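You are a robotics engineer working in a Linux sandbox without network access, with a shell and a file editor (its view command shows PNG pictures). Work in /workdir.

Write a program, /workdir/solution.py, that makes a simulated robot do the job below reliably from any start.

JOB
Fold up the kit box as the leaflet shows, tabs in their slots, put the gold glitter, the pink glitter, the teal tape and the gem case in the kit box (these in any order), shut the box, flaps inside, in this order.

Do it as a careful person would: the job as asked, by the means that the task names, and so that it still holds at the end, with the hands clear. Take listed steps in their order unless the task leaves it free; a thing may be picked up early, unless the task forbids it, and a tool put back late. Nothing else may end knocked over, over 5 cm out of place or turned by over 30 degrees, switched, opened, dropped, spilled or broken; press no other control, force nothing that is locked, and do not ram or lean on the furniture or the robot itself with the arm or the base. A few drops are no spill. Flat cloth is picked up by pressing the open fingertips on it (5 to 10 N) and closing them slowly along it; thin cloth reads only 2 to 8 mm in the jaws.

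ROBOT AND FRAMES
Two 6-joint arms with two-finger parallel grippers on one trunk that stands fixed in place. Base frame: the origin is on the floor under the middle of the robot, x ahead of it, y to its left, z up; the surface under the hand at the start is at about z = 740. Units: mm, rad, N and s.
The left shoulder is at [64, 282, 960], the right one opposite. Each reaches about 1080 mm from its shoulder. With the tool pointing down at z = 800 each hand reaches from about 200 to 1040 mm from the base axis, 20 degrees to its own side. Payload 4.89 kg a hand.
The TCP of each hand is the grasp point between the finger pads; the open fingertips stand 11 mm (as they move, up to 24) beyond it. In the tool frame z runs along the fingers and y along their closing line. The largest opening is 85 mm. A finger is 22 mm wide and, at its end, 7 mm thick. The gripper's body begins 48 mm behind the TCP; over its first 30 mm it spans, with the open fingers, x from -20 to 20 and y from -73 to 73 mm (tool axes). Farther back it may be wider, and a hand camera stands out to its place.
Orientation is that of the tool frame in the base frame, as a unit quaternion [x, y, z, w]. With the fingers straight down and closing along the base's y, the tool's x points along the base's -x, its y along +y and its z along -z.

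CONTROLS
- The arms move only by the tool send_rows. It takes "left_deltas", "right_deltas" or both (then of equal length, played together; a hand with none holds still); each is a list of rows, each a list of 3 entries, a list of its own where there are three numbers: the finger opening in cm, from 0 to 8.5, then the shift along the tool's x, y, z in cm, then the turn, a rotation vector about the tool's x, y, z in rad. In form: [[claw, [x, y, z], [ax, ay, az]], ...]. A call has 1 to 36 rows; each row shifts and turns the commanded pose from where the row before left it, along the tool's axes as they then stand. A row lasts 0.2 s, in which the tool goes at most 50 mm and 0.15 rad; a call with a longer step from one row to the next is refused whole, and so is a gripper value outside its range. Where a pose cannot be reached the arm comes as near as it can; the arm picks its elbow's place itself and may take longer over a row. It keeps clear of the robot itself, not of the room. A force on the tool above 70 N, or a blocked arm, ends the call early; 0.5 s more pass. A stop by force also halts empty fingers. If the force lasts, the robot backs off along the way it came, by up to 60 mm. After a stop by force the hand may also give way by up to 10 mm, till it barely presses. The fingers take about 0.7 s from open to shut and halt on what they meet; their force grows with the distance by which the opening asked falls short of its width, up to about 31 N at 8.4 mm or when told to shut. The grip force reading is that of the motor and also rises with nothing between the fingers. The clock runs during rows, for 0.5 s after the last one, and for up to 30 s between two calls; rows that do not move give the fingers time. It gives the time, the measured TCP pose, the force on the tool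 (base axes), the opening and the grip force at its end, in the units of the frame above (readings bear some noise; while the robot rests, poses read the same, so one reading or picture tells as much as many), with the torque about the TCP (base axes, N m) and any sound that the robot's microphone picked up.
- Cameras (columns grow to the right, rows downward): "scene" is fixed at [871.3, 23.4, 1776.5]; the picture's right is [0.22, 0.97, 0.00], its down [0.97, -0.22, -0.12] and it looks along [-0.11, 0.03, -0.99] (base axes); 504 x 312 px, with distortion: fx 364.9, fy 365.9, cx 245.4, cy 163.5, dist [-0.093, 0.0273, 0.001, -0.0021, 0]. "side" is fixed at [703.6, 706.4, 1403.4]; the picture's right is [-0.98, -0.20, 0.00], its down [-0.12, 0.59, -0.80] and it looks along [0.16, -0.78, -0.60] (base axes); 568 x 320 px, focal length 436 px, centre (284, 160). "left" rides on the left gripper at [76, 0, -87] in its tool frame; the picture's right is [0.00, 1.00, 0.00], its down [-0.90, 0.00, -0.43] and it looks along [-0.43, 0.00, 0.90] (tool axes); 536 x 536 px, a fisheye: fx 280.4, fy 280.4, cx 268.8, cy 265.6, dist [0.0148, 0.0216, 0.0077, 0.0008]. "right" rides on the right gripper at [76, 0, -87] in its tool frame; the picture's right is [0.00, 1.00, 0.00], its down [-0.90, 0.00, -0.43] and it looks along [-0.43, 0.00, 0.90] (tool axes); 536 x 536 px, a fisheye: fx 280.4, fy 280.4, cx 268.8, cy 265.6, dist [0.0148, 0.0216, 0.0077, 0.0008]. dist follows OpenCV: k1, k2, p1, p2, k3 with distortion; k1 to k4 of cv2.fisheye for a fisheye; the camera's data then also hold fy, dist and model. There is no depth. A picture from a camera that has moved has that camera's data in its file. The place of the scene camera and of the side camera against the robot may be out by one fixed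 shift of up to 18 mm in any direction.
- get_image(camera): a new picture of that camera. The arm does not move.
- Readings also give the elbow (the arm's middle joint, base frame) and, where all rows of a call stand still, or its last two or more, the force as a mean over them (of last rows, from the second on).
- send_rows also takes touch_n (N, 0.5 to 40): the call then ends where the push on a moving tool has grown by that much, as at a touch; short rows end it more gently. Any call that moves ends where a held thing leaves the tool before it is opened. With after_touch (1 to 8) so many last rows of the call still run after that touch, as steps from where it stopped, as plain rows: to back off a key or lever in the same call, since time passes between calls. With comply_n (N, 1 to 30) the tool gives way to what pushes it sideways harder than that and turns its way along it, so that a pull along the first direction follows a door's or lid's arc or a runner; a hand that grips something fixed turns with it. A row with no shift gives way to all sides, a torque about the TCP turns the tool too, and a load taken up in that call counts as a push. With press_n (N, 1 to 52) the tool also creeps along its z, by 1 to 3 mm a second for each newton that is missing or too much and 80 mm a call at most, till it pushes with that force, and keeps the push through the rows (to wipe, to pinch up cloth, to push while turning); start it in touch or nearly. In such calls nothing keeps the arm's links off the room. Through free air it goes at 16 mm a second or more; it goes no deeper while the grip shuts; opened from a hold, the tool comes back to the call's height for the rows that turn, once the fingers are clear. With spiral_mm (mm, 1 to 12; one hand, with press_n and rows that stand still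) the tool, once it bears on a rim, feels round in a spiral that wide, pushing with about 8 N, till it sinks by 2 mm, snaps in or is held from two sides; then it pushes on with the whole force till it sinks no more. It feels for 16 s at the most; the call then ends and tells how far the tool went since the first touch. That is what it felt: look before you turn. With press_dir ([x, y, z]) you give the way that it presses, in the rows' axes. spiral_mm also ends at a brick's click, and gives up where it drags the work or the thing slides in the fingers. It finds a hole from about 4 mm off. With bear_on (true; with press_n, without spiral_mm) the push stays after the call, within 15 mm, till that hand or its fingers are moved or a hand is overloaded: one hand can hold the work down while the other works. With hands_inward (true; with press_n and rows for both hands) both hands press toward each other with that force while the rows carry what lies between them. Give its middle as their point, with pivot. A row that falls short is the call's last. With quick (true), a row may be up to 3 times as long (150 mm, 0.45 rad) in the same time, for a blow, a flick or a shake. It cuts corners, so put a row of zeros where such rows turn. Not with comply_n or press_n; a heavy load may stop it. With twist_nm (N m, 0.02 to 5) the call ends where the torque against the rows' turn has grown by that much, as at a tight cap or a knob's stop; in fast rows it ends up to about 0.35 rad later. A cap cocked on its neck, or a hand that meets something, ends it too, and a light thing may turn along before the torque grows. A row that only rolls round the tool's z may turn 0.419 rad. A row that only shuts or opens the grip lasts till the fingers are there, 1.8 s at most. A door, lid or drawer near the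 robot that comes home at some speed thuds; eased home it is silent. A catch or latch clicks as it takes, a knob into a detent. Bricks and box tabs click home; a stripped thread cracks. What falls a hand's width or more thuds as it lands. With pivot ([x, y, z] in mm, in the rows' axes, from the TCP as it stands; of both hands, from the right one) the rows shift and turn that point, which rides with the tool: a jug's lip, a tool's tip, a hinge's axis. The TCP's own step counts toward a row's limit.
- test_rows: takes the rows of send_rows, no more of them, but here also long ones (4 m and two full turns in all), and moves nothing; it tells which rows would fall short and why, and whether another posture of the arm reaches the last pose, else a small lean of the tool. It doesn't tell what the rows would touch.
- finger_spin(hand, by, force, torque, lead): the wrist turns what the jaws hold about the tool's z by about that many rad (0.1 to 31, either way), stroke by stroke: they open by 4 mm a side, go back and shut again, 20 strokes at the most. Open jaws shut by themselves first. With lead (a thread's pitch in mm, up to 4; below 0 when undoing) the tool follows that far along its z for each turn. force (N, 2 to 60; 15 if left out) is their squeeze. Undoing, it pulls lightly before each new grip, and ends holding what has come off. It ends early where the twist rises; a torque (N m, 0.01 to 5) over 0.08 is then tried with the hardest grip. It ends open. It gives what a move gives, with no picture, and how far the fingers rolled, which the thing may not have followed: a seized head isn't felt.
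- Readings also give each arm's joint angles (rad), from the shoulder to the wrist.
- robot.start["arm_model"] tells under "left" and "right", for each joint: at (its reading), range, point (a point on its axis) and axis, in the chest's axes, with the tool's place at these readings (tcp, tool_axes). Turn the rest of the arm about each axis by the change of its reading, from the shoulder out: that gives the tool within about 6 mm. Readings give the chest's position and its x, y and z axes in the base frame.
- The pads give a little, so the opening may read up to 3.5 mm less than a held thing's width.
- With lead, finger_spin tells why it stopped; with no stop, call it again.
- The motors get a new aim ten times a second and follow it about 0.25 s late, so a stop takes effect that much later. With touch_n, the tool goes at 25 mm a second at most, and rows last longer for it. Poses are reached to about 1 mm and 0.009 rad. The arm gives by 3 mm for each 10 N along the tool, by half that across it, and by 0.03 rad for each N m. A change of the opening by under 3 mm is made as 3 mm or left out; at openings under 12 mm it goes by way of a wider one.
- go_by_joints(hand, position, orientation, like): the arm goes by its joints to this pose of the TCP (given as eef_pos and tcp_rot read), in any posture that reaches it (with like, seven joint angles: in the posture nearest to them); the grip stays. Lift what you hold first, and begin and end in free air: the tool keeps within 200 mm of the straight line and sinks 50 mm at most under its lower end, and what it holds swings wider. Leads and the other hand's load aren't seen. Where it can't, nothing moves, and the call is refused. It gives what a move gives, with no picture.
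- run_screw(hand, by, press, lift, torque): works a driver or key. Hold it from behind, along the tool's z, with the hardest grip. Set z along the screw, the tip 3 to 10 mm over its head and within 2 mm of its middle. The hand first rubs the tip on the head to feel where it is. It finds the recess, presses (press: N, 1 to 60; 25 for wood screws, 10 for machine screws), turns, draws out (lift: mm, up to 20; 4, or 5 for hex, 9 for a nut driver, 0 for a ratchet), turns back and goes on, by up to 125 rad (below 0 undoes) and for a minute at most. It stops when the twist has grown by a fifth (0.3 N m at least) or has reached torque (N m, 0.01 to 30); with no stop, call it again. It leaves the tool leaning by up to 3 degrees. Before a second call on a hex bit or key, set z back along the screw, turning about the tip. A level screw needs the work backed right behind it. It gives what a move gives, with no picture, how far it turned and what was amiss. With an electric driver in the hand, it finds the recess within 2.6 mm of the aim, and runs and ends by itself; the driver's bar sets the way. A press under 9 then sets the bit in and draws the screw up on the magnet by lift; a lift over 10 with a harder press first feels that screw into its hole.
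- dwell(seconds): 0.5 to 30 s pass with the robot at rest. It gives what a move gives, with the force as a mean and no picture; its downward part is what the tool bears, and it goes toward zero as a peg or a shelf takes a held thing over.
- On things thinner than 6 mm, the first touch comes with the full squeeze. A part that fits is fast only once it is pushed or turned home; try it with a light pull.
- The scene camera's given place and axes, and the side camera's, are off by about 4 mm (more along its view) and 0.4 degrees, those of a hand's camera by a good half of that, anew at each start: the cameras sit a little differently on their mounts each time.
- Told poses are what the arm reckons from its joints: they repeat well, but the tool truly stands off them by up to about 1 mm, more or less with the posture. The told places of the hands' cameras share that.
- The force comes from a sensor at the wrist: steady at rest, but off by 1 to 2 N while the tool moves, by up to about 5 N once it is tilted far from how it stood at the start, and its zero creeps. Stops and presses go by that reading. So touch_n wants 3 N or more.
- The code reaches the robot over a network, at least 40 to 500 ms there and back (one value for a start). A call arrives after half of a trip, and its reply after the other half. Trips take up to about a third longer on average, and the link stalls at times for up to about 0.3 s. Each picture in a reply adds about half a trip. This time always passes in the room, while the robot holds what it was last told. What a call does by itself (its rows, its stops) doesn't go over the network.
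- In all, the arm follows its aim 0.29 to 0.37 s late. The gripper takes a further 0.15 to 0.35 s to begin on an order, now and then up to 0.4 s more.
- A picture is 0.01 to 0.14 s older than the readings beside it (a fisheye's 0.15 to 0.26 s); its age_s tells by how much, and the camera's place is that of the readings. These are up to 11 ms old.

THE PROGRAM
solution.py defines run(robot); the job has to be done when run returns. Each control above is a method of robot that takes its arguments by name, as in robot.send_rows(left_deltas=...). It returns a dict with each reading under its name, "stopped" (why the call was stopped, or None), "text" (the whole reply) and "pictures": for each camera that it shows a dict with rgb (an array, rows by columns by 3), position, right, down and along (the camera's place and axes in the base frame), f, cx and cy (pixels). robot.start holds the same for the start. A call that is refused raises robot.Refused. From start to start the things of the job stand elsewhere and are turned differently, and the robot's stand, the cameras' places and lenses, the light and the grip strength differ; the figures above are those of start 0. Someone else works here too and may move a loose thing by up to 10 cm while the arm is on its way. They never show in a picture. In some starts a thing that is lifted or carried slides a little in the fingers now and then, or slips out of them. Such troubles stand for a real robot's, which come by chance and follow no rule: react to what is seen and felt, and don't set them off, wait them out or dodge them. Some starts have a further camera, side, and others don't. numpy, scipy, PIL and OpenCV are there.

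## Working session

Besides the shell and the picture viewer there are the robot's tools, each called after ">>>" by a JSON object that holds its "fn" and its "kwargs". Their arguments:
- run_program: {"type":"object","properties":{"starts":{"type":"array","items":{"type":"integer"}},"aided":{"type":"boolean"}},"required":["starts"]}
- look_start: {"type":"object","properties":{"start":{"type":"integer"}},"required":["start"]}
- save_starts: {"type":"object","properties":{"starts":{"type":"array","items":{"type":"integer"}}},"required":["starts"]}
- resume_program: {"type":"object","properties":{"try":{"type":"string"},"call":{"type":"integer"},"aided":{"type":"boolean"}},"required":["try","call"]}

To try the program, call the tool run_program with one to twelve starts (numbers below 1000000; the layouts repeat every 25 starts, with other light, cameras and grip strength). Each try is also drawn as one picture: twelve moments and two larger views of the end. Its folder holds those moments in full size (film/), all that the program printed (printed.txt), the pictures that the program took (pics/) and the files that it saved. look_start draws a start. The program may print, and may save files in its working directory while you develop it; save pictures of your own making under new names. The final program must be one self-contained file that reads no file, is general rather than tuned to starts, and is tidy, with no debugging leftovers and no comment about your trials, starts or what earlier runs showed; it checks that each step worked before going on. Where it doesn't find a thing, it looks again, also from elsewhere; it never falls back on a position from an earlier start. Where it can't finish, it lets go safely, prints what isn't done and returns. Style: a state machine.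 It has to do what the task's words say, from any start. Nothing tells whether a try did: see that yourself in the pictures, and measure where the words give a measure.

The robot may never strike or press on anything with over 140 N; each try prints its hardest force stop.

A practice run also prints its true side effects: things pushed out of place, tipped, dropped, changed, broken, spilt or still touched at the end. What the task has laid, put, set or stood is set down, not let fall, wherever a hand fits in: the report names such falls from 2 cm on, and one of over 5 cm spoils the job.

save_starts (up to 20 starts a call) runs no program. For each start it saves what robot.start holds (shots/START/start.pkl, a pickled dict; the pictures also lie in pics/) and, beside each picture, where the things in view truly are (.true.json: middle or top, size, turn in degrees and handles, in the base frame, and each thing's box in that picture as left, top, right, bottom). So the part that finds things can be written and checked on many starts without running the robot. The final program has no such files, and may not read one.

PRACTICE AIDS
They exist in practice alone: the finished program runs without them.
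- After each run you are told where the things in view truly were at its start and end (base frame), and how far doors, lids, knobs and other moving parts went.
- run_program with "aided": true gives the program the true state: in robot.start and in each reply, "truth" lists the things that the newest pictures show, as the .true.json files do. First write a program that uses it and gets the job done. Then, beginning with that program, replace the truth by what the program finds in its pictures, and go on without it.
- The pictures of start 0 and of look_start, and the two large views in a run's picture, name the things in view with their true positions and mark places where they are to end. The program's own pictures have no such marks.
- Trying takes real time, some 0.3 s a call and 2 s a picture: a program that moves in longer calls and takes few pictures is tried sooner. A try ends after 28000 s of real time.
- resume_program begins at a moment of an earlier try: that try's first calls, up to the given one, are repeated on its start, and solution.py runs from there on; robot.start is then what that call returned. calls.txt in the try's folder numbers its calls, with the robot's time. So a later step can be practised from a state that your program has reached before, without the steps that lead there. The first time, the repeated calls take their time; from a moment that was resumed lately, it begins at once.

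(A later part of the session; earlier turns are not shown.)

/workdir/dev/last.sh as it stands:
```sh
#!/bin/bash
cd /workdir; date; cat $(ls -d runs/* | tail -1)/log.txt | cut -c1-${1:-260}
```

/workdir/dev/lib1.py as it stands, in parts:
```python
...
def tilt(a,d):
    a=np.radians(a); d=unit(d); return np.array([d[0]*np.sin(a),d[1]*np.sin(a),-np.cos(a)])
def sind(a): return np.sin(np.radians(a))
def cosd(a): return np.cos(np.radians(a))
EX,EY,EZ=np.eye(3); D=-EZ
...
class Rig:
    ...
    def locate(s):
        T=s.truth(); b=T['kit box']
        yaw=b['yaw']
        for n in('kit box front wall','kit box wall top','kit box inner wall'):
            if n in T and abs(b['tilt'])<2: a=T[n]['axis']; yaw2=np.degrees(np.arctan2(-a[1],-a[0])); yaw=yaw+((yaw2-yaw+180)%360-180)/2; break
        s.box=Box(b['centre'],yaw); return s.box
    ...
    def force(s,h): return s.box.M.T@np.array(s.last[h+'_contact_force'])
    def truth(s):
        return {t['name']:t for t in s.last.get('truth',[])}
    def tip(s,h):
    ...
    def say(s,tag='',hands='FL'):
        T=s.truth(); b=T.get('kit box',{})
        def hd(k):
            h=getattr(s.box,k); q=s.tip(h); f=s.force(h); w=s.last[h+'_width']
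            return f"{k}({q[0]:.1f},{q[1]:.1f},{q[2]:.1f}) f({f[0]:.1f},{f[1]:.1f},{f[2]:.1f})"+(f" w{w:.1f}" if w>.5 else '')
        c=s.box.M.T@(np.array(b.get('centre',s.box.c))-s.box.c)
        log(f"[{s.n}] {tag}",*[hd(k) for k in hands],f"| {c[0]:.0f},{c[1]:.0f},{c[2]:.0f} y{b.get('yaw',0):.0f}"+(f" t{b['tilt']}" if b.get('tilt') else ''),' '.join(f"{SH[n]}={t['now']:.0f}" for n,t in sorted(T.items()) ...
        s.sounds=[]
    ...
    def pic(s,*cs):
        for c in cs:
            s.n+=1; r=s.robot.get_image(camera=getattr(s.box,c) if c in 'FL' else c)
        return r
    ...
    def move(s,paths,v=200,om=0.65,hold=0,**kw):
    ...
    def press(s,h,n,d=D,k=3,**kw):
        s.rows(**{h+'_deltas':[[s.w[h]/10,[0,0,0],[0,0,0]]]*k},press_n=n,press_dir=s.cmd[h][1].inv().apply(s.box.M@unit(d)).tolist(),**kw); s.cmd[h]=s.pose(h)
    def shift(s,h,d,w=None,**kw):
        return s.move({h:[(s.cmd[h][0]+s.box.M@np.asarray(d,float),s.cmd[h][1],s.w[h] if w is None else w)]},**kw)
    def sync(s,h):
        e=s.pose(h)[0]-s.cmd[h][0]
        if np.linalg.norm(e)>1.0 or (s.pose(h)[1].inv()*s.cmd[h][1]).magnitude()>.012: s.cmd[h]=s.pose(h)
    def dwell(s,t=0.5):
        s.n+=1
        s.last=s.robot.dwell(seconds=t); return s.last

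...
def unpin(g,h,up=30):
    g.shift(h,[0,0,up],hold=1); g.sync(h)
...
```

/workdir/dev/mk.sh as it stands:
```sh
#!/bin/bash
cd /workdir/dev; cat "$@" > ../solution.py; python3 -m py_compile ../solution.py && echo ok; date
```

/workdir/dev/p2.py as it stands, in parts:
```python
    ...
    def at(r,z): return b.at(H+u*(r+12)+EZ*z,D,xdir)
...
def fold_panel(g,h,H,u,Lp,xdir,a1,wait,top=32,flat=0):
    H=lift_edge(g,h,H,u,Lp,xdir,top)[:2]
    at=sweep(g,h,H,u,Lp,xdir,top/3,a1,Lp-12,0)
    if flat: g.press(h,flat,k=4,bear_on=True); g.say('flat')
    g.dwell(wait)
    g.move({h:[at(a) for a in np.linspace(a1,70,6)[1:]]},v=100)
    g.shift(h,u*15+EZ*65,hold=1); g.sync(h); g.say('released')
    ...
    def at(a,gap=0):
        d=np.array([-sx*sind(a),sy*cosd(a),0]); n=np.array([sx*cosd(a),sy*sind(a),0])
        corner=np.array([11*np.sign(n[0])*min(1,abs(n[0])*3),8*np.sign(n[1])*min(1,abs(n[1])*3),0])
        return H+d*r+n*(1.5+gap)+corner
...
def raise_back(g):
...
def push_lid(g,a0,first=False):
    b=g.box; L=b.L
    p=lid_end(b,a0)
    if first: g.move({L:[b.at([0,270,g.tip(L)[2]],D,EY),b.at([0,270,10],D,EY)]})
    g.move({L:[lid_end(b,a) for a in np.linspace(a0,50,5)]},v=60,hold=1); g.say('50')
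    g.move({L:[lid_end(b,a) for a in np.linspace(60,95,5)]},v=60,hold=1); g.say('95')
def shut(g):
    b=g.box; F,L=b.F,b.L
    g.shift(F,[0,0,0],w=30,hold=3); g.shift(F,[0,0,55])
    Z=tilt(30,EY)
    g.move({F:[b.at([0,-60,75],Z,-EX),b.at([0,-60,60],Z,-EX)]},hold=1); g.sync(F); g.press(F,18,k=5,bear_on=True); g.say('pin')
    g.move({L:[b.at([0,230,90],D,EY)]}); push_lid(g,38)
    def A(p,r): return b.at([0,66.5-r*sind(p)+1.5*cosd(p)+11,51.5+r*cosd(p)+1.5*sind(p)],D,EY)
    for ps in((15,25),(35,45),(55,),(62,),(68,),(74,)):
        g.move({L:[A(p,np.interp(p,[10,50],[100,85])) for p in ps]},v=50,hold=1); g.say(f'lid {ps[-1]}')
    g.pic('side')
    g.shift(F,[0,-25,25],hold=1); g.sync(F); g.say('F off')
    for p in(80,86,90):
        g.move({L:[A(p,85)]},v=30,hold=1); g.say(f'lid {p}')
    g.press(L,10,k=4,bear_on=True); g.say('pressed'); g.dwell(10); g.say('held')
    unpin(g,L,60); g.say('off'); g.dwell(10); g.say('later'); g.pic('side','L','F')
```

>>> {"fn": "resume_program", "kwargs": {"try": "023_start0", "call": 138, "aided": true}}

```text
start 0: the program ran to its end; ended at 441 s after 37 calls; force stops 0; side effects: kb box lid is still touched; picture: runs/024_start0/film.png
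truly, at the start (base frame, mm): kit box middle [772.0, -138.0, 741.0], turned -3.0 degrees; gold glitter middle [981.0, 127.0, 758.0], turned -88.0 degrees; kit box inside top [772.0, -136.0, 743.0], turned -3.0 degrees; pink glitter middle [986.0, -23.0, 758.0], turned -88.0 degrees; teal tape middle [983.0, 52.0, 757.0], turned -88.0 degrees; gem case middle [988.0, -103.0, 757.0], turned -88.0 degrees; kit box left front ear middle [656.0, -225.0, 741.0], turned to -0.0 degrees (shut 90.0, open 0.0); kit box inner wall middle [764.0, -286.0, 741.0], turned to -0.0 degrees (shut 90.0, open 0.0); kit box wall top middle [766.0, -258.0, 741.0], turned to -0.0 degrees (shut 90.0, open 0.0); kit box front wall middle [767.0, -230.0, 741.0], turned to -0.0 degrees (shut 90.0, open 0.0); kit box left side middle [660.0, -132.0, 741.0], turned to -0.0 degrees (shut 90.0, open 0.0); kit box right front ear middle [879.0, -236.0, 741.0], turned to -0.0 degrees (shut 90.0, open 0.0); kit box left back ear middle [665.0, -41.0, 741.0], turned to 0.0 degrees (shut 90.0, open 0.0); kit box back wall middle [777.0, -46.0, 741.0], turned to -0.0 degrees (shut 90.0, open 0.0); kit box lid flap middle [785.0, 122.0, 741.0], turned to 0.0 degrees (shut 90.0, open 0.0); kit box right side middle [883.0, -144.0, 741.0], turned to -0.0 degrees (shut 90.0, open 0.0)
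truly, at the end (base frame, mm): kit box middle [750.0, -107.0, 741.0], turned -1.0 degrees; gold glitter middle [981.0, 127.0, 758.0], turned -88.0 degrees; kit box inside top [750.0, -105.0, 743.0], turned -1.0 degrees; pink glitter middle [986.0, -23.0, 758.0], turned -88.0 degrees; teal tape middle [983.0, 52.0, 757.0], turned -88.0 degrees; gem case middle [988.0, -103.0, 757.0], turned -88.0 degrees; kit box lid flap middle [749.0, -148.0, 832.0], turned to 103.5 degrees (shut 90.0, open 0.0); kit box wall top middle [749.0, -171.0, 792.0], turned to 88.7 degrees (shut 90.0, open 0.0); kit box lid middle [750.0, -89.0, 822.0], turned to 66.6 degrees (shut 90.0, open 0.0); kit box front wall middle [749.0, -174.0, 767.0], turned to 89.4 degrees (shut 90.0, open 0.0); kit box inner wall middle [749.0, -167.0, 767.0], turned to 90.5 degrees (shut 90.0, open 0.0); kit box left lid wing middle [668.0, -99.0, 807.0], turned to 89.5 degrees (shut 90.0, open 0.0); kit box right lid wing middle [831.0, -102.0, 807.0], turned to 93.5 degrees (shut 90.0, open 0.0); kit box back wall middle [751.0, -38.0, 767.0], turned to 83.8 degrees (shut 90.0, open 0.0); kit box left side middle [663.0, -106.0, 767.0], turned to 89.7 degrees (shut 90.0, open 0.0); kit box right side middle [836.0, -108.0, 767.0], turned to 89.7 degrees (shut 90.0, open 0.0)
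truly, parts that move: kit box left front ear turns from 90 (shut) to 0 (open) degrees: -0 at the start, -0 to 90 on the way, 89.6 at the end; kit box inner wall turns from 90 (shut) to 0 (open) degrees: -0 at the start, -0 to 90.5 on the way, 90.5 at the end; kit box wall top turns from 90 (shut) to 0 (open) degrees: -0 at the start, -0 to 93.1 on the way, 88.7 at the end; kit box front wall turns from 90 (shut) to 0 (open) degrees: -0 at the start, -0 to 90.5 on the way, 89.4 at the end; kit box left side turns from 90 (shut) to 0 (open) degrees: -0 at the start, -0 to 89.8 on the way, 89.7 at the end; kit box right front ear turns from 90 (shut) to 0 (open) degrees: -0 at the start, -0 to 90 on the way, 89.6 at the end; kit box left back ear turns from 90 (shut) to 0 (open) degrees: 0 at the start, -0.4 to 153.3 on the way, 89.2 at the end; kit box back wall turns from 90 (shut) to 0 (open) degrees: -0 at the start, -0.4 to 90.5 on the way, 83.8 at the end
```

```bash
/workdir/dev/last.sh | sed -E 's/ (FW|IW|LFE|RFE|LS|RS|WT)=[0-9]+//g'; tail -1 /workdir/runs/024_start0/calls.txt
```

```text
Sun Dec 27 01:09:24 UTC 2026
[3] pinched F(0.5,-63.2,24.2) f(0.7,0.5,-0.1) w9.5 L(-82.0,191.9,21.3) f(0.3,-1.1,0.9) w2.7 | -0,1,2 y-1 LW=90 FL=104  
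[4] 40 F(0.5,-64.3,24.8) f(1.3,-3.1,1.0) w9.5 L(-82.3,150.6,97.5) f(0.1,2.9,-1.2) w2.7 | 0,0,3 y0 t1 LW=90 LID=6 FL=104  
[5] 20 F(0.4,-63.3,24.7) f(0.3,-0.3,0.2) w9.5 L(-82.1,177.7,63.0) f(0.5,-0.3,-0.2) w2.7 | -0,1,2 y-1 LW=90 FL=104  
[6] open F(0.6,-63.4,24.7) f(0.2,0.7,0.1) w9.5 L(-82.1,177.6,63.5) f(0.5,-1.2,0.2) w29.9 | -0,1,2 y-1 LW=90 FL=104  
[9] 50 F(0.6,-64.2,24.3) f(0.5,-1.8,0.0) w9.5 L(-1.0,190.1,112.0) f(0.5,2.0,0.3) | 1,0,2 y-1 LW=90 LID=13 FL=104  
[10] 95 F(0.5,-63.7,24.4) f(0.4,-0.5,0.0) w9.5 L(-1.1,62.7,152.2) f(0.8,0.8,-0.2) | 1,0,2 y-1 LW=90 LID=10 FL=104 RW=94  
[12] released F(0.7,-63.3,24.7) f(0.7,-0.3,0.2) w9.5 L(-1.0,260.2,130.6) f(0.9,-1.1,0.1) | 1,1,2 y-1 LBE=91 FL=104  
[16] pin F(0.7,-60.2,53.8) f(-4.0,-1.0,17.6) L(-1.5,260.4,131.1) f(0.1,-0.5,0.1) | 1,0,1 y-1 LBE=90 FL=104  
[18] 50 F(0.9,-60.2,53.8) f(-3.0,-0.7,17.3) L(-1.5,190.7,112.9) f(0.2,0.1,-0.8) | 1,0,2 y-1 LW=90 FL=104 RW=94  
[19] 95 F(1.2,-60.4,53.8) f(-2.1,-1.0,17.0) L(-1.3,62.9,152.6) f(1.5,0.4,0.4) | 1,0,3 y-1 t1 LW=90 LID=8 FL=104 RW=94  
[20] lid 25 F(1.3,-60.3,53.6) f(-2.0,-1.0,16.8) L(-1.1,40.1,139.1) f(0.3,0.3,1.3) | 1,0,2 y-1 LW=90 LID=23 FL=104 RW=94  
[21] lid 45 F(1.4,-60.1,53.7) f(-1.7,-0.7,16.7) L(-1.6,17.6,115.9) f(0.2,0.1,2.0) | 1,0,2 y-1 LW=90 LID=44 FL=104 RW=94  
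[22] lid 55 F(1.4,-60.1,53.7) f(-1.3,-0.2,16.9) L(-1.5,9.4,102.9) f(1.1,-0.1,2.0) | 1,0,1 y-1 BW=90 LW=90 LID=53 FL=104 RW=94  
[23] lid 62 F(1.5,-60.1,53.7) f(-1.2,-0.6,16.8) L(-1.6,4.5,93.9) f(0.2,-0.9,1.6) | 1,0,1 y-1 BW=90 LW=90 LID=60 FL=104 RW=94  
[24] lid 68 F(1.5,-60.3,53.7) f(-1.3,-0.8,16.7) L(-1.5,-0.2,86.2) f(-0.8,0.7,1.8) | 1,0,2 y-1 BW=90 LW=90 LID=66 FL=104 RW=94  
[25] lid 74 F(1.5,-60.2,53.6) f(-1.4,-0.6,18.8) L(-1.3,-3.3,77.5) f(0.3,0.3,2.2) | 1,0,2 y-1 BW=90 LW=90 LID=72 FL=104 RW=94  
[27] F off F(0.7,-85.1,69.1) f(1.6,-0.8,-2.2) L(-1.1,-3.2,77.1) f(0.9,-0.3,1.8) | 1,0,1 y-1 BW=90 LW=90 LID=73 FL=104 RW=94  
[28] lid 80 F(0.7,-85.0,69.0) f(2.0,-0.6,-1.9) L(-1.1,-5.4,68.7) f(0.5,-1.1,1.9) | 1,0,1 y-1 BW=90 LW=90 LID=78 FL=103 RW=94  
[29] lid 86 F(0.7,-85.0,69.0) f(1.9,-0.8,-2.1) L(-0.7,-6.6,59.7) f(0.7,-0.5,1.1) | 2,-1,1 y-1 BW=90 LW=90 LID=85 FL=103 RW=94  
[30] lid 90 F(0.7,-85.0,69.0) f(1.9,-0.7,-2.1) L(-0.7,-6.8,53.8) f(0.4,-0.6,1.7) | 2,-1,1 y-1 BW=90 LW=90 LID=89 FL=103 RW=94  
[31] pressed F(0.6,-85.0,69.1) f(2.1,-0.7,-2.1) L(-0.8,-6.8,48.5) f(-0.3,-0.2,6.1) | 2,-1,1 y-1 BW=90 LW=90 LID=93 FL=103 RW=94  
[32] held F(0.5,-85.0,69.2) f(1.9,-0.7,-2.2) L(-0.6,-6.9,48.3) f(-0.6,0.1,9.6) | 2,-1,1 y-1 BW=90 LW=90 LID=93 FL=104 RW=94  
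[33] off F(0.7,-85.0,69.0) f(1.9,-0.6,-1.7) L(-0.7,-6.9,103.4) f(0.0,-0.5,0.7) | 2,-1,1 y-1 BW=84 LW=90 LID=67 FL=104 RW=94  
[34] later F(0.7,-85.0,69.0) f(2.1,-0.7,-1.7) L(-0.7,-6.9,103.3) f(0.1,-0.2,1.0) | 2,-1,1 y-1 BW=84 LW=90 LID=67 FL=104 RW=94  
175 440.6 s get_image
```

```bash
cd /workdir/dev; python3 - <<'EOF'
s=open('p2.py').read()
s=s[:s.index('def shut(g)')]
s+='''
def shut(g):
    b=g.box; F,L=b.F,b.L
    g.shift(F,[0,0,0],w=30,hold=3); g.shift(F,[0,0,55])
    Z=tilt(30,EY)
    g.move({F:[b.at([0,-70,85],Z,-EY),b.at([0,-54,64],Z,-EY)]},hold=1); g.sync(F); g.press(F,15,k=5,bear_on=True); g.say('pin')
    g.move({L:[b.at([0,230,90],D,EY)]}); push_lid(g,38)
    def A(p,r): return b.at([0,66.5-r*sind(p)+1.5*cosd(p)+11,51.5+r*cosd(p)+1.5*sind(p)],tilt(0,-EY),EY)
    for ps in((15,25),(35,47)):
        g.move({L:[A(p,np.interp(p,[10,45],[100,55])) for p in ps]},v=50,hold=1); g.say(f'lid {ps[-1]}')
    g.shift(F,[0,-45,25],hold=1); g.sync(F); g.say('F off')
    g.move({L:[A(62,45)]},v=30,hold=1); g.say('lid 62')
    def G(y,z,l=0): return b.at([0,y-11,z],tilt(l,-EY),-EY)
    g.move({F:[G(-95,72)]},hold=1); g.say('ready'); g.pic('side','F')
    for y,z in((-78,69),(-70,64),(-62,60),(-55,57),(-49,57)):
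        g.move({F:[G(y,z)]},v=30,hold=1); g.say('push')
    g.pic('side','F')
    for p in(68,72,76):
        g.move({L:[A(p,45)]},v=20,hold=1); g.say(f'lid {p}')
    g.move({F:[G(-80,60)]},v=50,hold=1); g.say('F off')
    for p in(82,90):
        g.move({L:[A(p,45)]},v=20,hold=1); g.say(f'lid {p}')
    g.press(L,15,k=4,bear_on=True); g.say('pressed'); g.dwell(15); g.say('held')
    unpin(g,L,60); g.say('off'); g.dwell(10); g.say('later'); g.pic('side','L','F')
'''
open('p2.py','w').write(s)
s=open('lib1.py').read()
s=s.replace("""    def truth(s):
        return {t['name']:t for t in s.last.get('truth',[])}""","""    def truth(s):
        return {t['name']:t for t in s.last.get('truth',[])}""")
open('lib1.py','w').write(s)
EOF
cat > e6.py <<'EOF'
def run(robot):
    g=Rig(robot); b=g.box; F,L=b.F,b.L
    g.move({L:[b.at([120,260,95]),b.at([0,303,95],D,EY)]})
    fold_panel(g,L,(0,239.6),EY,42.4,EY,115,.5)
    unpin(g,F,95); g.say('unpin'); g.locate()
    raise_back(g); g.locate(); shut(g)
EOF
./mk.sh lib1.py p2.py e6.py
```

```text
ok
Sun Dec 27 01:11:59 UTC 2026
```

>>> {"fn": "resume_program", "kwargs": {"try": "023_start0", "call": 125, "aided": true}}

```text
start 0: the program ran to its end; ended at 429 s after 58 calls; force stops 0; side effects: kb box lid is still touched; picture: runs/025_start0/film.png
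truly, at the start (base frame, mm): kit box middle [772.0, -138.0, 741.0], turned -3.0 degrees; gold glitter middle [981.0, 127.0, 758.0], turned -88.0 degrees; kit box inside top [772.0, -136.0, 743.0], turned -3.0 degrees; pink glitter middle [986.0, -23.0, 758.0], turned -88.0 degrees; teal tape middle [983.0, 52.0, 757.0], turned -88.0 degrees; gem case middle [988.0, -103.0, 757.0], turned -88.0 degrees; kit box left front ear middle [656.0, -225.0, 741.0], turned to -0.0 degrees (shut 90.0, open 0.0); kit box inner wall middle [764.0, -286.0, 741.0], turned to -0.0 degrees (shut 90.0, open 0.0); kit box wall top middle [766.0, -258.0, 741.0], turned to -0.0 degrees (shut 90.0, open 0.0); kit box front wall middle [767.0, -230.0, 741.0], turned to -0.0 degrees (shut 90.0, open 0.0); kit box left side middle [660.0, -132.0, 741.0], turned to -0.0 degrees (shut 90.0, open 0.0); kit box right front ear middle [879.0, -236.0, 741.0], turned to -0.0 degrees (shut 90.0, open 0.0); kit box left back ear middle [665.0, -41.0, 741.0], turned to 0.0 degrees (shut 90.0, open 0.0); kit box back wall middle [777.0, -46.0, 741.0], turned to -0.0 degrees (shut 90.0, open 0.0); kit box lid flap middle [785.0, 122.0, 741.0], turned to 0.0 degrees (shut 90.0, open 0.0); kit box right side middle [883.0, -144.0, 741.0], turned to -0.0 degrees (shut 90.0, open 0.0)
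truly, at the end (base frame, mm): kit box middle [748.0, -199.0, 741.0], turned -1.0 degrees; gold glitter middle [981.0, 127.0, 758.0], turned -88.0 degrees; kit box inside top [748.0, -198.0, 743.0], turned -1.0 degrees; pink glitter middle [986.0, -23.0, 758.0], turned -88.0 degrees; teal tape middle [983.0, 52.0, 757.0], turned -88.0 degrees; gem case middle [988.0, -103.0, 757.0], turned -88.0 degrees; kit box lid middle [749.0, -93.0, 836.0], turned to 47.0 degrees (shut 90.0, open 0.0); kit box lid flap middle [749.0, -109.0, 908.0], turned to 59.9 degrees (shut 90.0, open 0.0); kit box wall top middle [747.0, -263.0, 792.0], turned to 88.6 degrees (shut 90.0, open 0.0); kit box inner wall middle [747.0, -259.0, 767.0], turned to 90.6 degrees (shut 90.0, open 0.0); kit box left lid wing middle [667.0, -111.0, 840.0], turned to 90.2 degrees (shut 90.0, open 0.0); kit box front wall middle [747.0, -266.0, 767.0], turned to 89.4 degrees (shut 90.0, open 0.0); kit box right lid wing middle [830.0, -113.0, 840.0], turned to 93.6 degrees (shut 90.0, open 0.0); kit box left back ear middle [690.0, -135.0, 767.0], turned to 90.2 degrees (shut 90.0, open 0.0); kit box right back ear middle [807.0, -137.0, 767.0], turned to 89.7 degrees (shut 90.0, open 0.0); kit box left side middle [661.0, -198.0, 767.0], turned to 89.5 degrees (shut 90.0, open 0.0)
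truly, parts that move: kit box left front ear turns from 90 (shut) to 0 (open) degrees: -0 at the start, -0 to 90 on the way, 89.6 at the end; kit box inner wall turns from 90 (shut) to 0 (open) degrees: -0 at the start, -0 to 90.6 on the way, 90.6 at the end; kit box wall top turns from 90 (shut) to 0 (open) degrees: -0 at the start, -0 to 93.1 on the way, 88.6 at the end; kit box front wall turns from 90 (shut) to 0 (open) degrees: -0 at the start, -0 to 90.5 on the way, 89.4 at the end; kit box left side turns from 90 (shut) to 0 (open) degrees: -0 at the start, -0 to 89.8 on the way, 89.5 at the end; kit box right front ear turns from 90 (shut) to 0 (open) degrees: -0 at the start, -0 to 90 on the way, 89.6 at the end; kit box left back ear turns from 90 (shut) to 0 (open) degrees: 0 at the start, -0.4 to 153.3 on the way, 90.2 at the end; kit box back wall turns from 90 (shut) to 0 (open) degrees: -0 at the start, -0.4 to 90.5 on the way, 31.8 at the end
```

```bash
/workdir/dev/last.sh | sed -E 's/ (FW|IW|LFE|RFE|LS|RS|WT)=[0-9]+//g' | tail -n +4; tail -1 /workdir/runs/025_start0/calls.txt
```

```text
[7] let go F(1.0,159.5,5.6) f(-0.9,-5.0,41.0) L(-0.1,303.3,0.8) f(0.3,-0.2,0.4) | 0,-1,2 y-1 LBE=91 LW=94 FL=13 RBE=90 RW=94  
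[8] swept 115 F(1.0,159.5,5.6) f(-0.7,-4.9,40.9) L(0.3,239.2,30.3) f(-0.6,1.9,1.7) | 0,-1,2 y-1 LBE=91 LW=94 FL=113 RBE=90 RW=94  
[11] released F(1.1,159.6,5.6) f(-0.8,-5.2,41.1) L(-0.2,280.4,94.6) f(0.9,-0.9,-0.8) | 0,-1,2 y-1 LBE=91 LW=94 FL=59 RBE=90 RW=94  
[12] unpin F(-1.9,160.8,78.6) f(1.5,-0.1,-1.5) L(0.5,280.3,93.5) f(-0.1,-0.9,-0.2) | -1,-1,2 y-1 LBE=91 LW=94 FL=59 RBE=90 RW=94  
[15] pinched F(0.6,-62.6,23.4) f(0.8,0.0,0.5) w9.5 L(-81.2,191.4,20.0) f(0.8,-0.1,1.1) w2.7 | 1,1,2 y-1 LW=90 FL=59  
[16] 40 F(0.9,-64.0,23.4) f(1.4,-2.6,1.0) w9.5 L(-81.7,150.7,96.7) f(-0.3,3.4,-0.8) w2.7 | 1,0,3 y-1 t1 LW=90 LID=4 FL=59  
[17] 20 F(0.5,-62.9,23.2) f(0.9,-0.8,0.3) w9.5 L(-81.5,177.6,61.7) f(0.1,0.5,-0.1) w2.7 | 1,1,2 y-1 LW=90 FL=59  
[18] open F(0.5,-62.9,23.3) f(0.8,0.5,0.4) w9.5 L(-81.3,177.7,62.3) f(0.6,-0.4,0.3) w29.9 | -0,1,2 y-1 LW=90 FL=59  
[21] 50 F(0.5,-63.1,23.1) f(0.8,-1.6,-0.1) w9.5 L(-0.9,190.4,111.0) f(0.3,1.3,0.6) | -0,1,2 y-1 LW=90 LID=12 FL=60 RW=94  
[22] 95 F(0.5,-62.9,23.2) f(0.8,-0.7,-0.3) w9.5 L(-0.4,62.5,151.2) f(0.1,0.7,0.6) | -0,1,2 y-1 t1 LW=90 LID=9 FL=60 RW=94  
[24] released F(0.5,-62.7,23.3) f(0.4,-0.1,0.0) w9.5 L(-0.6,260.0,130.3) f(1.0,-1.0,-0.3) | -0,1,2 y-1 LBE=90 FL=60  
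[28] pin F(0.2,-53.9,58.2) f(-3.2,-0.4,15.8) L(-1.0,259.2,130.8) f(0.9,-0.9,0.5) | 0,0,1 y-1 LBE=90 FL=60  
[30] 50 F(0.4,-54.0,58.2) f(-3.0,-0.0,15.7) L(-0.7,190.5,111.6) f(0.7,-0.4,0.1) | 1,0,2 y-1 LW=90 FL=60 RW=94  
[31] 95 F(0.7,-54.5,57.9) f(-2.2,-1.2,15.3) L(-1.2,62.4,151.8) f(0.9,0.5,0.7) | 1,0,3 y-1 t1 LW=90 LID=8 FL=60 RW=94  
[32] lid 25 F(0.8,-54.1,58.0) f(-1.6,-0.1,15.2) L(-0.6,45.2,125.4) f(0.8,0.4,2.1) | 1,0,2 y-1 LW=90 LID=24 FL=59 RW=94  
[33] lid 47 F(0.8,-54.0,58.0) f(-1.6,-0.0,15.1) L(-1.1,38.4,91.2) f(0.4,0.0,3.4) | 1,0,1 y-1 BW=90 LW=90 LID=45 FL=59 RW=94  
[34] F off F(0.0,-98.6,75.2) f(2.1,-0.1,-1.8) L(-0.9,38.1,90.0) f(0.5,0.2,1.0) | 1,-85,1 y-1 BW=61 LW=90 LID=22 FL=59 RW=94  
[35] lid 62 F(-0.0,-98.3,75.0) f(2.2,-0.2,-1.9) L(-0.4,38.1,74.0) f(-0.3,-0.4,1.7) | 1,-86,1 y-1 BW=60 LW=90 LID=25 FL=73 RW=94  
[36] ready F(0.2,-106.4,72.3) f(0.5,0.0,-0.1) L(-0.4,38.4,73.9) f(-0.4,0.2,0.7) | 1,-86,1 y-1 BW=60 LW=90 LID=25 FL=73 RW=94  
[39] push F(0.0,-88.6,68.9) f(0.9,0.5,0.2) L(-0.4,38.2,73.9) f(-0.4,-0.2,1.3) | 1,-86,1 y-1 BW=60 LW=90 LID=25 FL=73 RW=94  
[40] push F(0.2,-81.1,63.9) f(0.6,0.1,0.0) L(-0.4,38.1,73.9) f(-0.2,-0.2,1.2) | 1,-86,1 y-1 BW=60 LBE=90 LW=90 LID=25 FL=73 RBE=90 RW=94  
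[41] push F(0.3,-73.1,60.8) f(1.2,-2.3,1.6) L(-0.3,39.1,73.5) f(-0.1,2.0,0.2) | 1,-86,1 y-1 BW=59 LBE=90 LW=90 LID=26 FL=74 RBE=90 RW=94  
[42] push F(0.8,-67.3,59.0) f(1.3,-8.1,2.8) L(-0.1,41.0,72.2) f(0.6,7.2,0.3) | 1,-87,1 y-1 BW=57 LBE=90 LW=90 LID=27 FL=74 RBE=90 RW=94  
[43] push F(1.6,-62.2,58.7) f(1.0,-11.8,2.5) L(0.7,41.9,72.3) f(0.6,10.9,1.0) | 1,-88,1 y-1 BW=56 LBE=90 LW=90 LID=27 FL=73 RBE=90 RW=94  
[46] lid 68 F(1.1,-62.5,57.9) f(2.1,-13.2,0.2) L(1.1,39.4,70.5) f(-0.2,13.6,3.6) | 1,-89,1 y-1 BW=52 LBE=90 LW=90 LID=32 FL=70 RBE=90 RW=94  
[47] lid 72 F(1.2,-62.9,57.0) f(2.2,-14.2,-0.9) L(1.7,38.2,69.1) f(-1.2,14.7,5.8) | 1,-90,1 y-1 BW=49 LBE=90 LW=90 LID=36 FL=68 RBE=90 RW=94  
[48] lid 76 F(0.9,-63.3,55.9) f(2.1,-14.7,-3.3) L(1.7,37.0,67.5) f(-1.7,15.5,8.0) | 1,-90,1 y-1 BW=46 LBE=90 LW=90 LID=40 FL=66 RBE=90 RW=94  
[49] F off F(0.1,-90.7,60.2) f(0.7,0.5,0.1) L(-0.2,33.7,64.1) f(1.2,-0.7,2.6) | 1,-91,1 y-1 BW=52 LBE=90 LW=90 LID=35 FL=82 RW=94  
[50] lid 82 F(0.1,-90.6,60.2) f(0.5,0.4,-0.2) L(-0.2,32.8,59.9) f(0.9,0.3,3.5) | 1,-91,1 y-1 BW=53 LBE=90 LW=90 LID=35 FL=89 RBE=90 RW=94  
[51] lid 90 F(0.1,-90.6,60.3) f(0.5,0.4,0.0) L(0.0,32.5,55.0) f(0.7,-0.2,5.1) | 1,-91,1 y-1 BW=48 LBE=90 LW=90 LID=41 FL=92 RBE=90 RW=94  
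[52] pressed F(0.1,-90.6,60.3) f(0.5,0.5,-0.1) L(-0.6,33.2,45.9) f(1.9,0.2,4.8) | 1,-90,7 y-1 t5 BW=39 LBE=90 LW=90 LID=58 FL=88 RBE=90 RW=94  
[53] held F(0.1,-90.6,60.3) f(0.5,0.6,-0.3) L(-0.7,32.9,29.8) f(1.1,-0.4,3.5) | 1,-91,21 y-1 t17 BW=32 LBE=90 LW=90 LID=80 FL=86 RBE=90  
[54] off F(0.1,-90.6,60.2) f(0.7,0.5,-0.1) L(-1.0,32.8,89.2) f(0.7,-0.5,-0.3) | 1,-94,1 y-1 LBE=90 LW=90 LID=47 FL=60 RBE=90 RW=94  
[55] later F(0.1,-90.6,60.2) f(0.6,0.3,-0.3) L(-1.1,32.8,89.0) f(0.7,-0.2,-0.2) | 1,-94,1 y-1 LBE=90 LW=90 LID=47 FL=60 RBE=90 RW=94  
183 429.4 s get_image
```

```bash
cd /workdir; ls; ls dev; ls runs | tail -5; cat dev/mk.sh dev/last.sh; cat dev/lib1.py
```

```text
__pycache__
dev
pics
runs
shots
solution.py
start0
v
cam.py
e1.py
e2.py
e3.py
e4.py
e5.py
e6.py
last.sh
layouts.py
lib0.py
lib1.py
mk.sh
p2.py
021_start0
022_start0
023_start0
024_start0
025_start0
#!/bin/bash
cd /workdir/dev; cat "$@" > ../solution.py; python3 -m py_compile ../solution.py && echo ok; date
#!/bin/bash
cd /workdir; date; cat $(ls -d runs/* | tail -1)/log.txt | cut -c1-${1:-260}
import numpy as np
from scipy.spatial.transform import Rotation as Rot
np.set_printoptions(precision=1,suppress=True,linewidth=200)
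def log(*a):
    with open('log.txt','a') as f: f.write(' '.join(str(x) for x in a)+'\n')
def unit(v):
    v=np.asarray(v,float); return v/np.linalg.norm(v)
def frame(z,x):
    z=unit(z); x=np.asarray(x,float); x=unit(x-z*(x@z)); return Rot.from_matrix(np.c_[x,np.cross(z,x),z])
def tip_len(w):
    return 11+np.sqrt(57.5**2-(37-(85.4-w)/2)**2)-44
def tilt(a,d):
    a=np.radians(a); d=unit(d); return np.array([d[0]*np.sin(a),d[1]*np.sin(a),-np.cos(a)])
def sind(a): return np.sin(np.radians(a))
def cosd(a): return np.cos(np.radians(a))
EX,EY,EZ=np.eye(3); D=-EZ
SH={'kit box left side':'LS','kit box right side':'RS','kit box left front ear':'LFE','kit box right front ear':'RFE','kit box left back ear':'LBE','kit box right back ear':'RBE','kit box front wall':'FW','kit box wall top':'WT','kit box inner wall':'IW','kit box back wall':'BW','kit box lid':'LID','kit box lid flap':'FL','kit box left lid wing':'LW','kit box right lid wing':'RW'}
class Box:
    def __init__(s,c,yaw):
        s.c=np.array([c[0],c[1],740.]); ey=np.array([-sind(yaw),cosd(yaw),0]); ex=np.array([cosd(yaw),sind(yaw),0])
        s.F,s.L='right','left'
        if ex[0]<0: ex=-ex; s.F,s.L='left','right'
        s.M=np.c_[ex,ey,EZ]
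    def at(s,tip,z=D,x=-EX,w=0):
        R=frame(s.M@z,s.M@x); return (s.c+s.M@np.asarray(tip,float)-R.apply([0,0,tip_len(w)]),R,w)
class Rig:
    def __init__(s,robot):
        s.robot=robot; s.last=robot.start; s.w={h:min(85.,robot.start[h+'_width']) for h in('left','right')}
        for h in s.w:
            if s.w[h]<12: s.w[h]=0
        s.n=0; s.cmd={h:s.pose(h) for h in s.w}; s.sounds=[]
        s.locate()
    def locate(s):
        T=s.truth(); b=T['kit box']
        yaw=b['yaw']
        for n in('kit box front wall','kit box wall top','kit box inner wall'):
            if n in T and abs(b['tilt'])<2: a=T[n]['axis']; yaw2=np.degrees(np.arctan2(-a[1],-a[0])); yaw=yaw+((yaw2-yaw+180)%360-180)/2; break
        s.box=Box(b['centre'],yaw); return s.box
    def pose(s,h):
        return np.array(s.last[h+'_eef_pos']),Rot.from_quat(s.last[h+'_tcp_rot'])
    def force(s,h): return s.box.M.T@np.array(s.last[h+'_contact_force'])
    def truth(s):
        return {t['name']:t for t in s.last.get('truth',[])}
    def tip(s,h):
        p,R=s.pose(h); return s.box.M.T@(p+R.apply([0,0,tip_len(min(85,s.last[h+'_width']))])-s.box.c)
    def say(s,tag='',hands='FL'):
        T=s.truth(); b=T.get('kit box',{})
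        def hd(k):
            h=getattr(s.box,k); q=s.tip(h); f=s.force(h); w=s.last[h+'_width']
            return f"{k}({q[0]:.1f},{q[1]:.1f},{q[2]:.1f}) f({f[0]:.1f},{f[1]:.1f},{f[2]:.1f})"+(f" w{w:.1f}" if w>.5 else '')
        c=s.box.M.T@(np.array(b.get('centre',s.box.c))-s.box.c)
        log(f"[{s.n}] {tag}",*[hd(k) for k in hands],f"| {c[0]:.0f},{c[1]:.0f},{c[2]:.0f} y{b.get('yaw',0):.0f}"+(f" t{b['tilt']}" if b.get('tilt') else ''),' '.join(f"{SH[n]}={t['now']:.0f}" for n,t in sorted(T.items()) if n in SH and abs(t['now'])>1.5), 'STOP' if s.last['stopped'] else '', s.sounds or '')
        s.sounds=[]
    def reach(s,h,pose):
        p,R=pose[:2]; sg=1 if h=='left' else -1; z=R.apply(EZ); q=p-242.1*z-[60,420*sg,960]
        a=np.arctan2(q[1],q[0])+sg*np.arcsin(134/np.hypot(*q[:2])); e=np.array([np.cos(a),np.sin(a),0]); n=np.cross(EZ,e)
        q=q-100*unit(np.cross(z,n)); return np.hypot(q@e,q[2])
    def pic(s,*cs):
        for c in cs:
            s.n+=1; r=s.robot.get_image(camera=getattr(s.box,c) if c in 'FL' else c)
        return r
    def rows(s,**kw):
        s.n+=1
        s.last=r=s.robot.send_rows(**kw)
        s.sounds+=[l for l in r['text'].split('\n') if not l.startswith(('left','right','chest','time','stopped','stops so'))]
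        for k in r:
            if 'out of reach' in k: log('!!',k,r[k]); raise RuntimeError(k)
        if r['stopped'] and 'as much as was asked' not in r['stopped']: log('!!',r['stopped'])
        return r
    def move(s,paths,v=200,om=0.65,hold=0,**kw):
        k=max(len(p) for p in paths.values())
        cur={h:(*s.cmd[h],s.w[h]) for h in paths}
        rows={h:[] for h in paths}
        for i in range(k):
            tg={h:paths[h][min(i,len(paths[h])-1)] for h in paths}
            n=max(int(max(np.linalg.norm(tg[h][0]-cur[h][0])/(v*.2),(cur[h][1].inv()*tg[h][1]).magnitude()/(om*.2)))+1 for h in paths)
            for h in paths:
                p0,R0,w0=cur[h]; p,R,w=tg[h]; rv=(R0.inv()*R).as_rotvec()
                for j in range(n):
                    Ri=R0*Rot.from_rotvec(rv*j/n)
                    rows[h].append([w/10,(Ri.inv().apply((p-p0)/n)/10).tolist(),(rv/n).tolist()])
                cur[h]=tg[h]; s.w[h]=w
        for h in paths: rows[h]+=[[s.w[h]/10,[0,0,0],[0,0,0]]]*hold
        N=len(next(iter(rows.values())))
        for a in range(0,N,36):
            r=s.rows(**{h+'_deltas':rows[h][a:a+36] for h in paths},**kw)
            if r['stopped']: break
        for h in paths: s.cmd[h]=s.pose(h) if r['stopped'] else cur[h][:2]
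        return r
    def press(s,h,n,d=D,k=3,**kw):
        s.rows(**{h+'_deltas':[[s.w[h]/10,[0,0,0],[0,0,0]]]*k},press_n=n,press_dir=s.cmd[h][1].inv().apply(s.box.M@unit(d)).tolist(),**kw); s.cmd[h]=s.pose(h)
    def shift(s,h,d,w=None,**kw):
        return s.move({h:[(s.cmd[h][0]+s.box.M@np.asarray(d,float),s.cmd[h][1],s.w[h] if w is None else w)]},**kw)
    def sync(s,h):
        e=s.pose(h)[0]-s.cmd[h][0]
        if np.linalg.norm(e)>1.0 or (s.pose(h)[1].inv()*s.cmd[h][1]).magnitude()>.012: s.cmd[h]=s.pose(h)
    def dwell(s,t=0.5):
        s.n+=1
        s.last=s.robot.dwell(seconds=t); return s.last

def pin(g,h,xy,toward,force=40,lean=30,via=None):
    """closed fingers press the card down; the hand leans toward `toward`"""
    b=g.box; z=tilt(lean,-toward); zt=3+11*sind(lean)
    g.move({h:[b.at([*xy,via],z,toward)]*bool(via)+[b.at([*xy,zt+3],z,toward)]},hold=1)
    g.press(h,force,k=5,bear_on=True)
def unpin(g,h,up=30):
    g.shift(h,[0,0,up],hold=1); g.sync(h)
def lift_edge(g,h,H,u,Lp,xdir,pre=10,top=30,high=90):
    """H: point on the crease, u: outward"""
    b=g.box; H=np.array([*H,0.]); 
    def at(r,z): return b.at(H+u*(r+11)+EZ*z,D,xdir)
    g.move({h:[at(Lp+8,high),at(Lp+8,5)]},hold=1); g.sync(h)
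    g.move({h:[at(Lp+8,-4)]},v=8,touch_n=3); z0=g.tip(h)[2]+0.2
    g.move({h:[at(Lp+8,z0+1),at(Lp+1,z0+.5),at(Lp-pre,z0+.5)]},v=25); g.say('edge')
    g.move({h:[at(Lp*cosd(a)-pre*(1-a/250),z0+Lp*sind(a)+2) for a in np.linspace(0,top,6)[1:]]},v=25); g.say('lifted')
    g.move({h:[at(Lp+9,z0+Lp*sind(top)),at(Lp+9,z0+1)]},v=100,hold=1); g.say('let go')
def sweep(g,h,H,u,Lp,xdir,a0,a1,r,wait=0,pre=4):
    b=g.box; H=np.array([*H,0.])
    def at(a):
        if a<90:
            m=np.interp(a,[a0,45,90],[Lp*sind(a0)-1,Lp-r-2,Lp-r-1.5]); p=np.interp(a,[a0,30,60],[pre,pre,0])
            return b.at(H+u*(Lp*cosd(a)+1.5*sind(a)+11-p)+EZ*(Lp*sind(a)-m),D,xdir)
        return b.at(H+u*(r*cosd(a)+1.5*sind(a)+11)+EZ*(1.5+r*sind(a)-1.5*cosd(a)),D,xdir)
    g.move({h:[at(a) for a in np.linspace(a0,a1,int((a1-a0)/9)+2)]},v=45,hold=1); g.say(f'swept {a1}')
    if wait: g.dwell(wait)
    return at
def fold_panel(g,h,H,u,Lp,xdir,a1,wait,pre=10,top=30,r=None):
    c0=g.tip(g.holder)
    lift_edge(g,h,H,u,Lp,xdir,pre,top)
    H=np.array(H)+(g.tip(g.holder)-c0)[:2]; g.drift=(g.tip(g.holder)-c0)[:2]
    at=sweep(g,h,H,u,Lp,xdir,top/3,a1,r or Lp-12,wait)
    g.move({h:[at(a) for a in np.linspace(a1,70,6)[1:]]},v=100)
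    g.shift(h,u*15+EZ*65,hold=1); g.say('released')
def fold_ear(g,h,sx,sy,a1=150,wait=8,r=42,z=18):
    b=g.box; H=np.array([sx*86.5,sy*63.2,z])
    def at(a,gap=0):
        d=np.array([-sx*sind(a),sy*cosd(a),0]); n=np.array([sx*cosd(a),sy*sind(a),0])
        corner=np.array([11*np.sign(n[0])*min(1,abs(n[0])*3),8*np.sign(n[1])*min(1,abs(n[1])*3),0])
        return H+d*r+n*(1.5+gap)+corner
    p=at(0,22)
    g.move({h:[b.at([p[0],p[1],85]),b.at(p)]},hold=1); g.sync(h)
    g.move({h:[b.at(at(a)) for a in np.linspace(0,60,7)]},v=50); g.say('ear 60')
    g.move({h:[b.at(at(a)) for a in np.linspace(60,a1,10)[1:]]},v=50,hold=1); g.say(f'ear {a1}')
    if wait: g.dwell(wait)
    g.move({h:[b.at(at(a)) for a in np.linspace(a1,65,6)[1:]]},v=100)
    g.shift(h,[0,0,67],hold=1); g.say('released')
```

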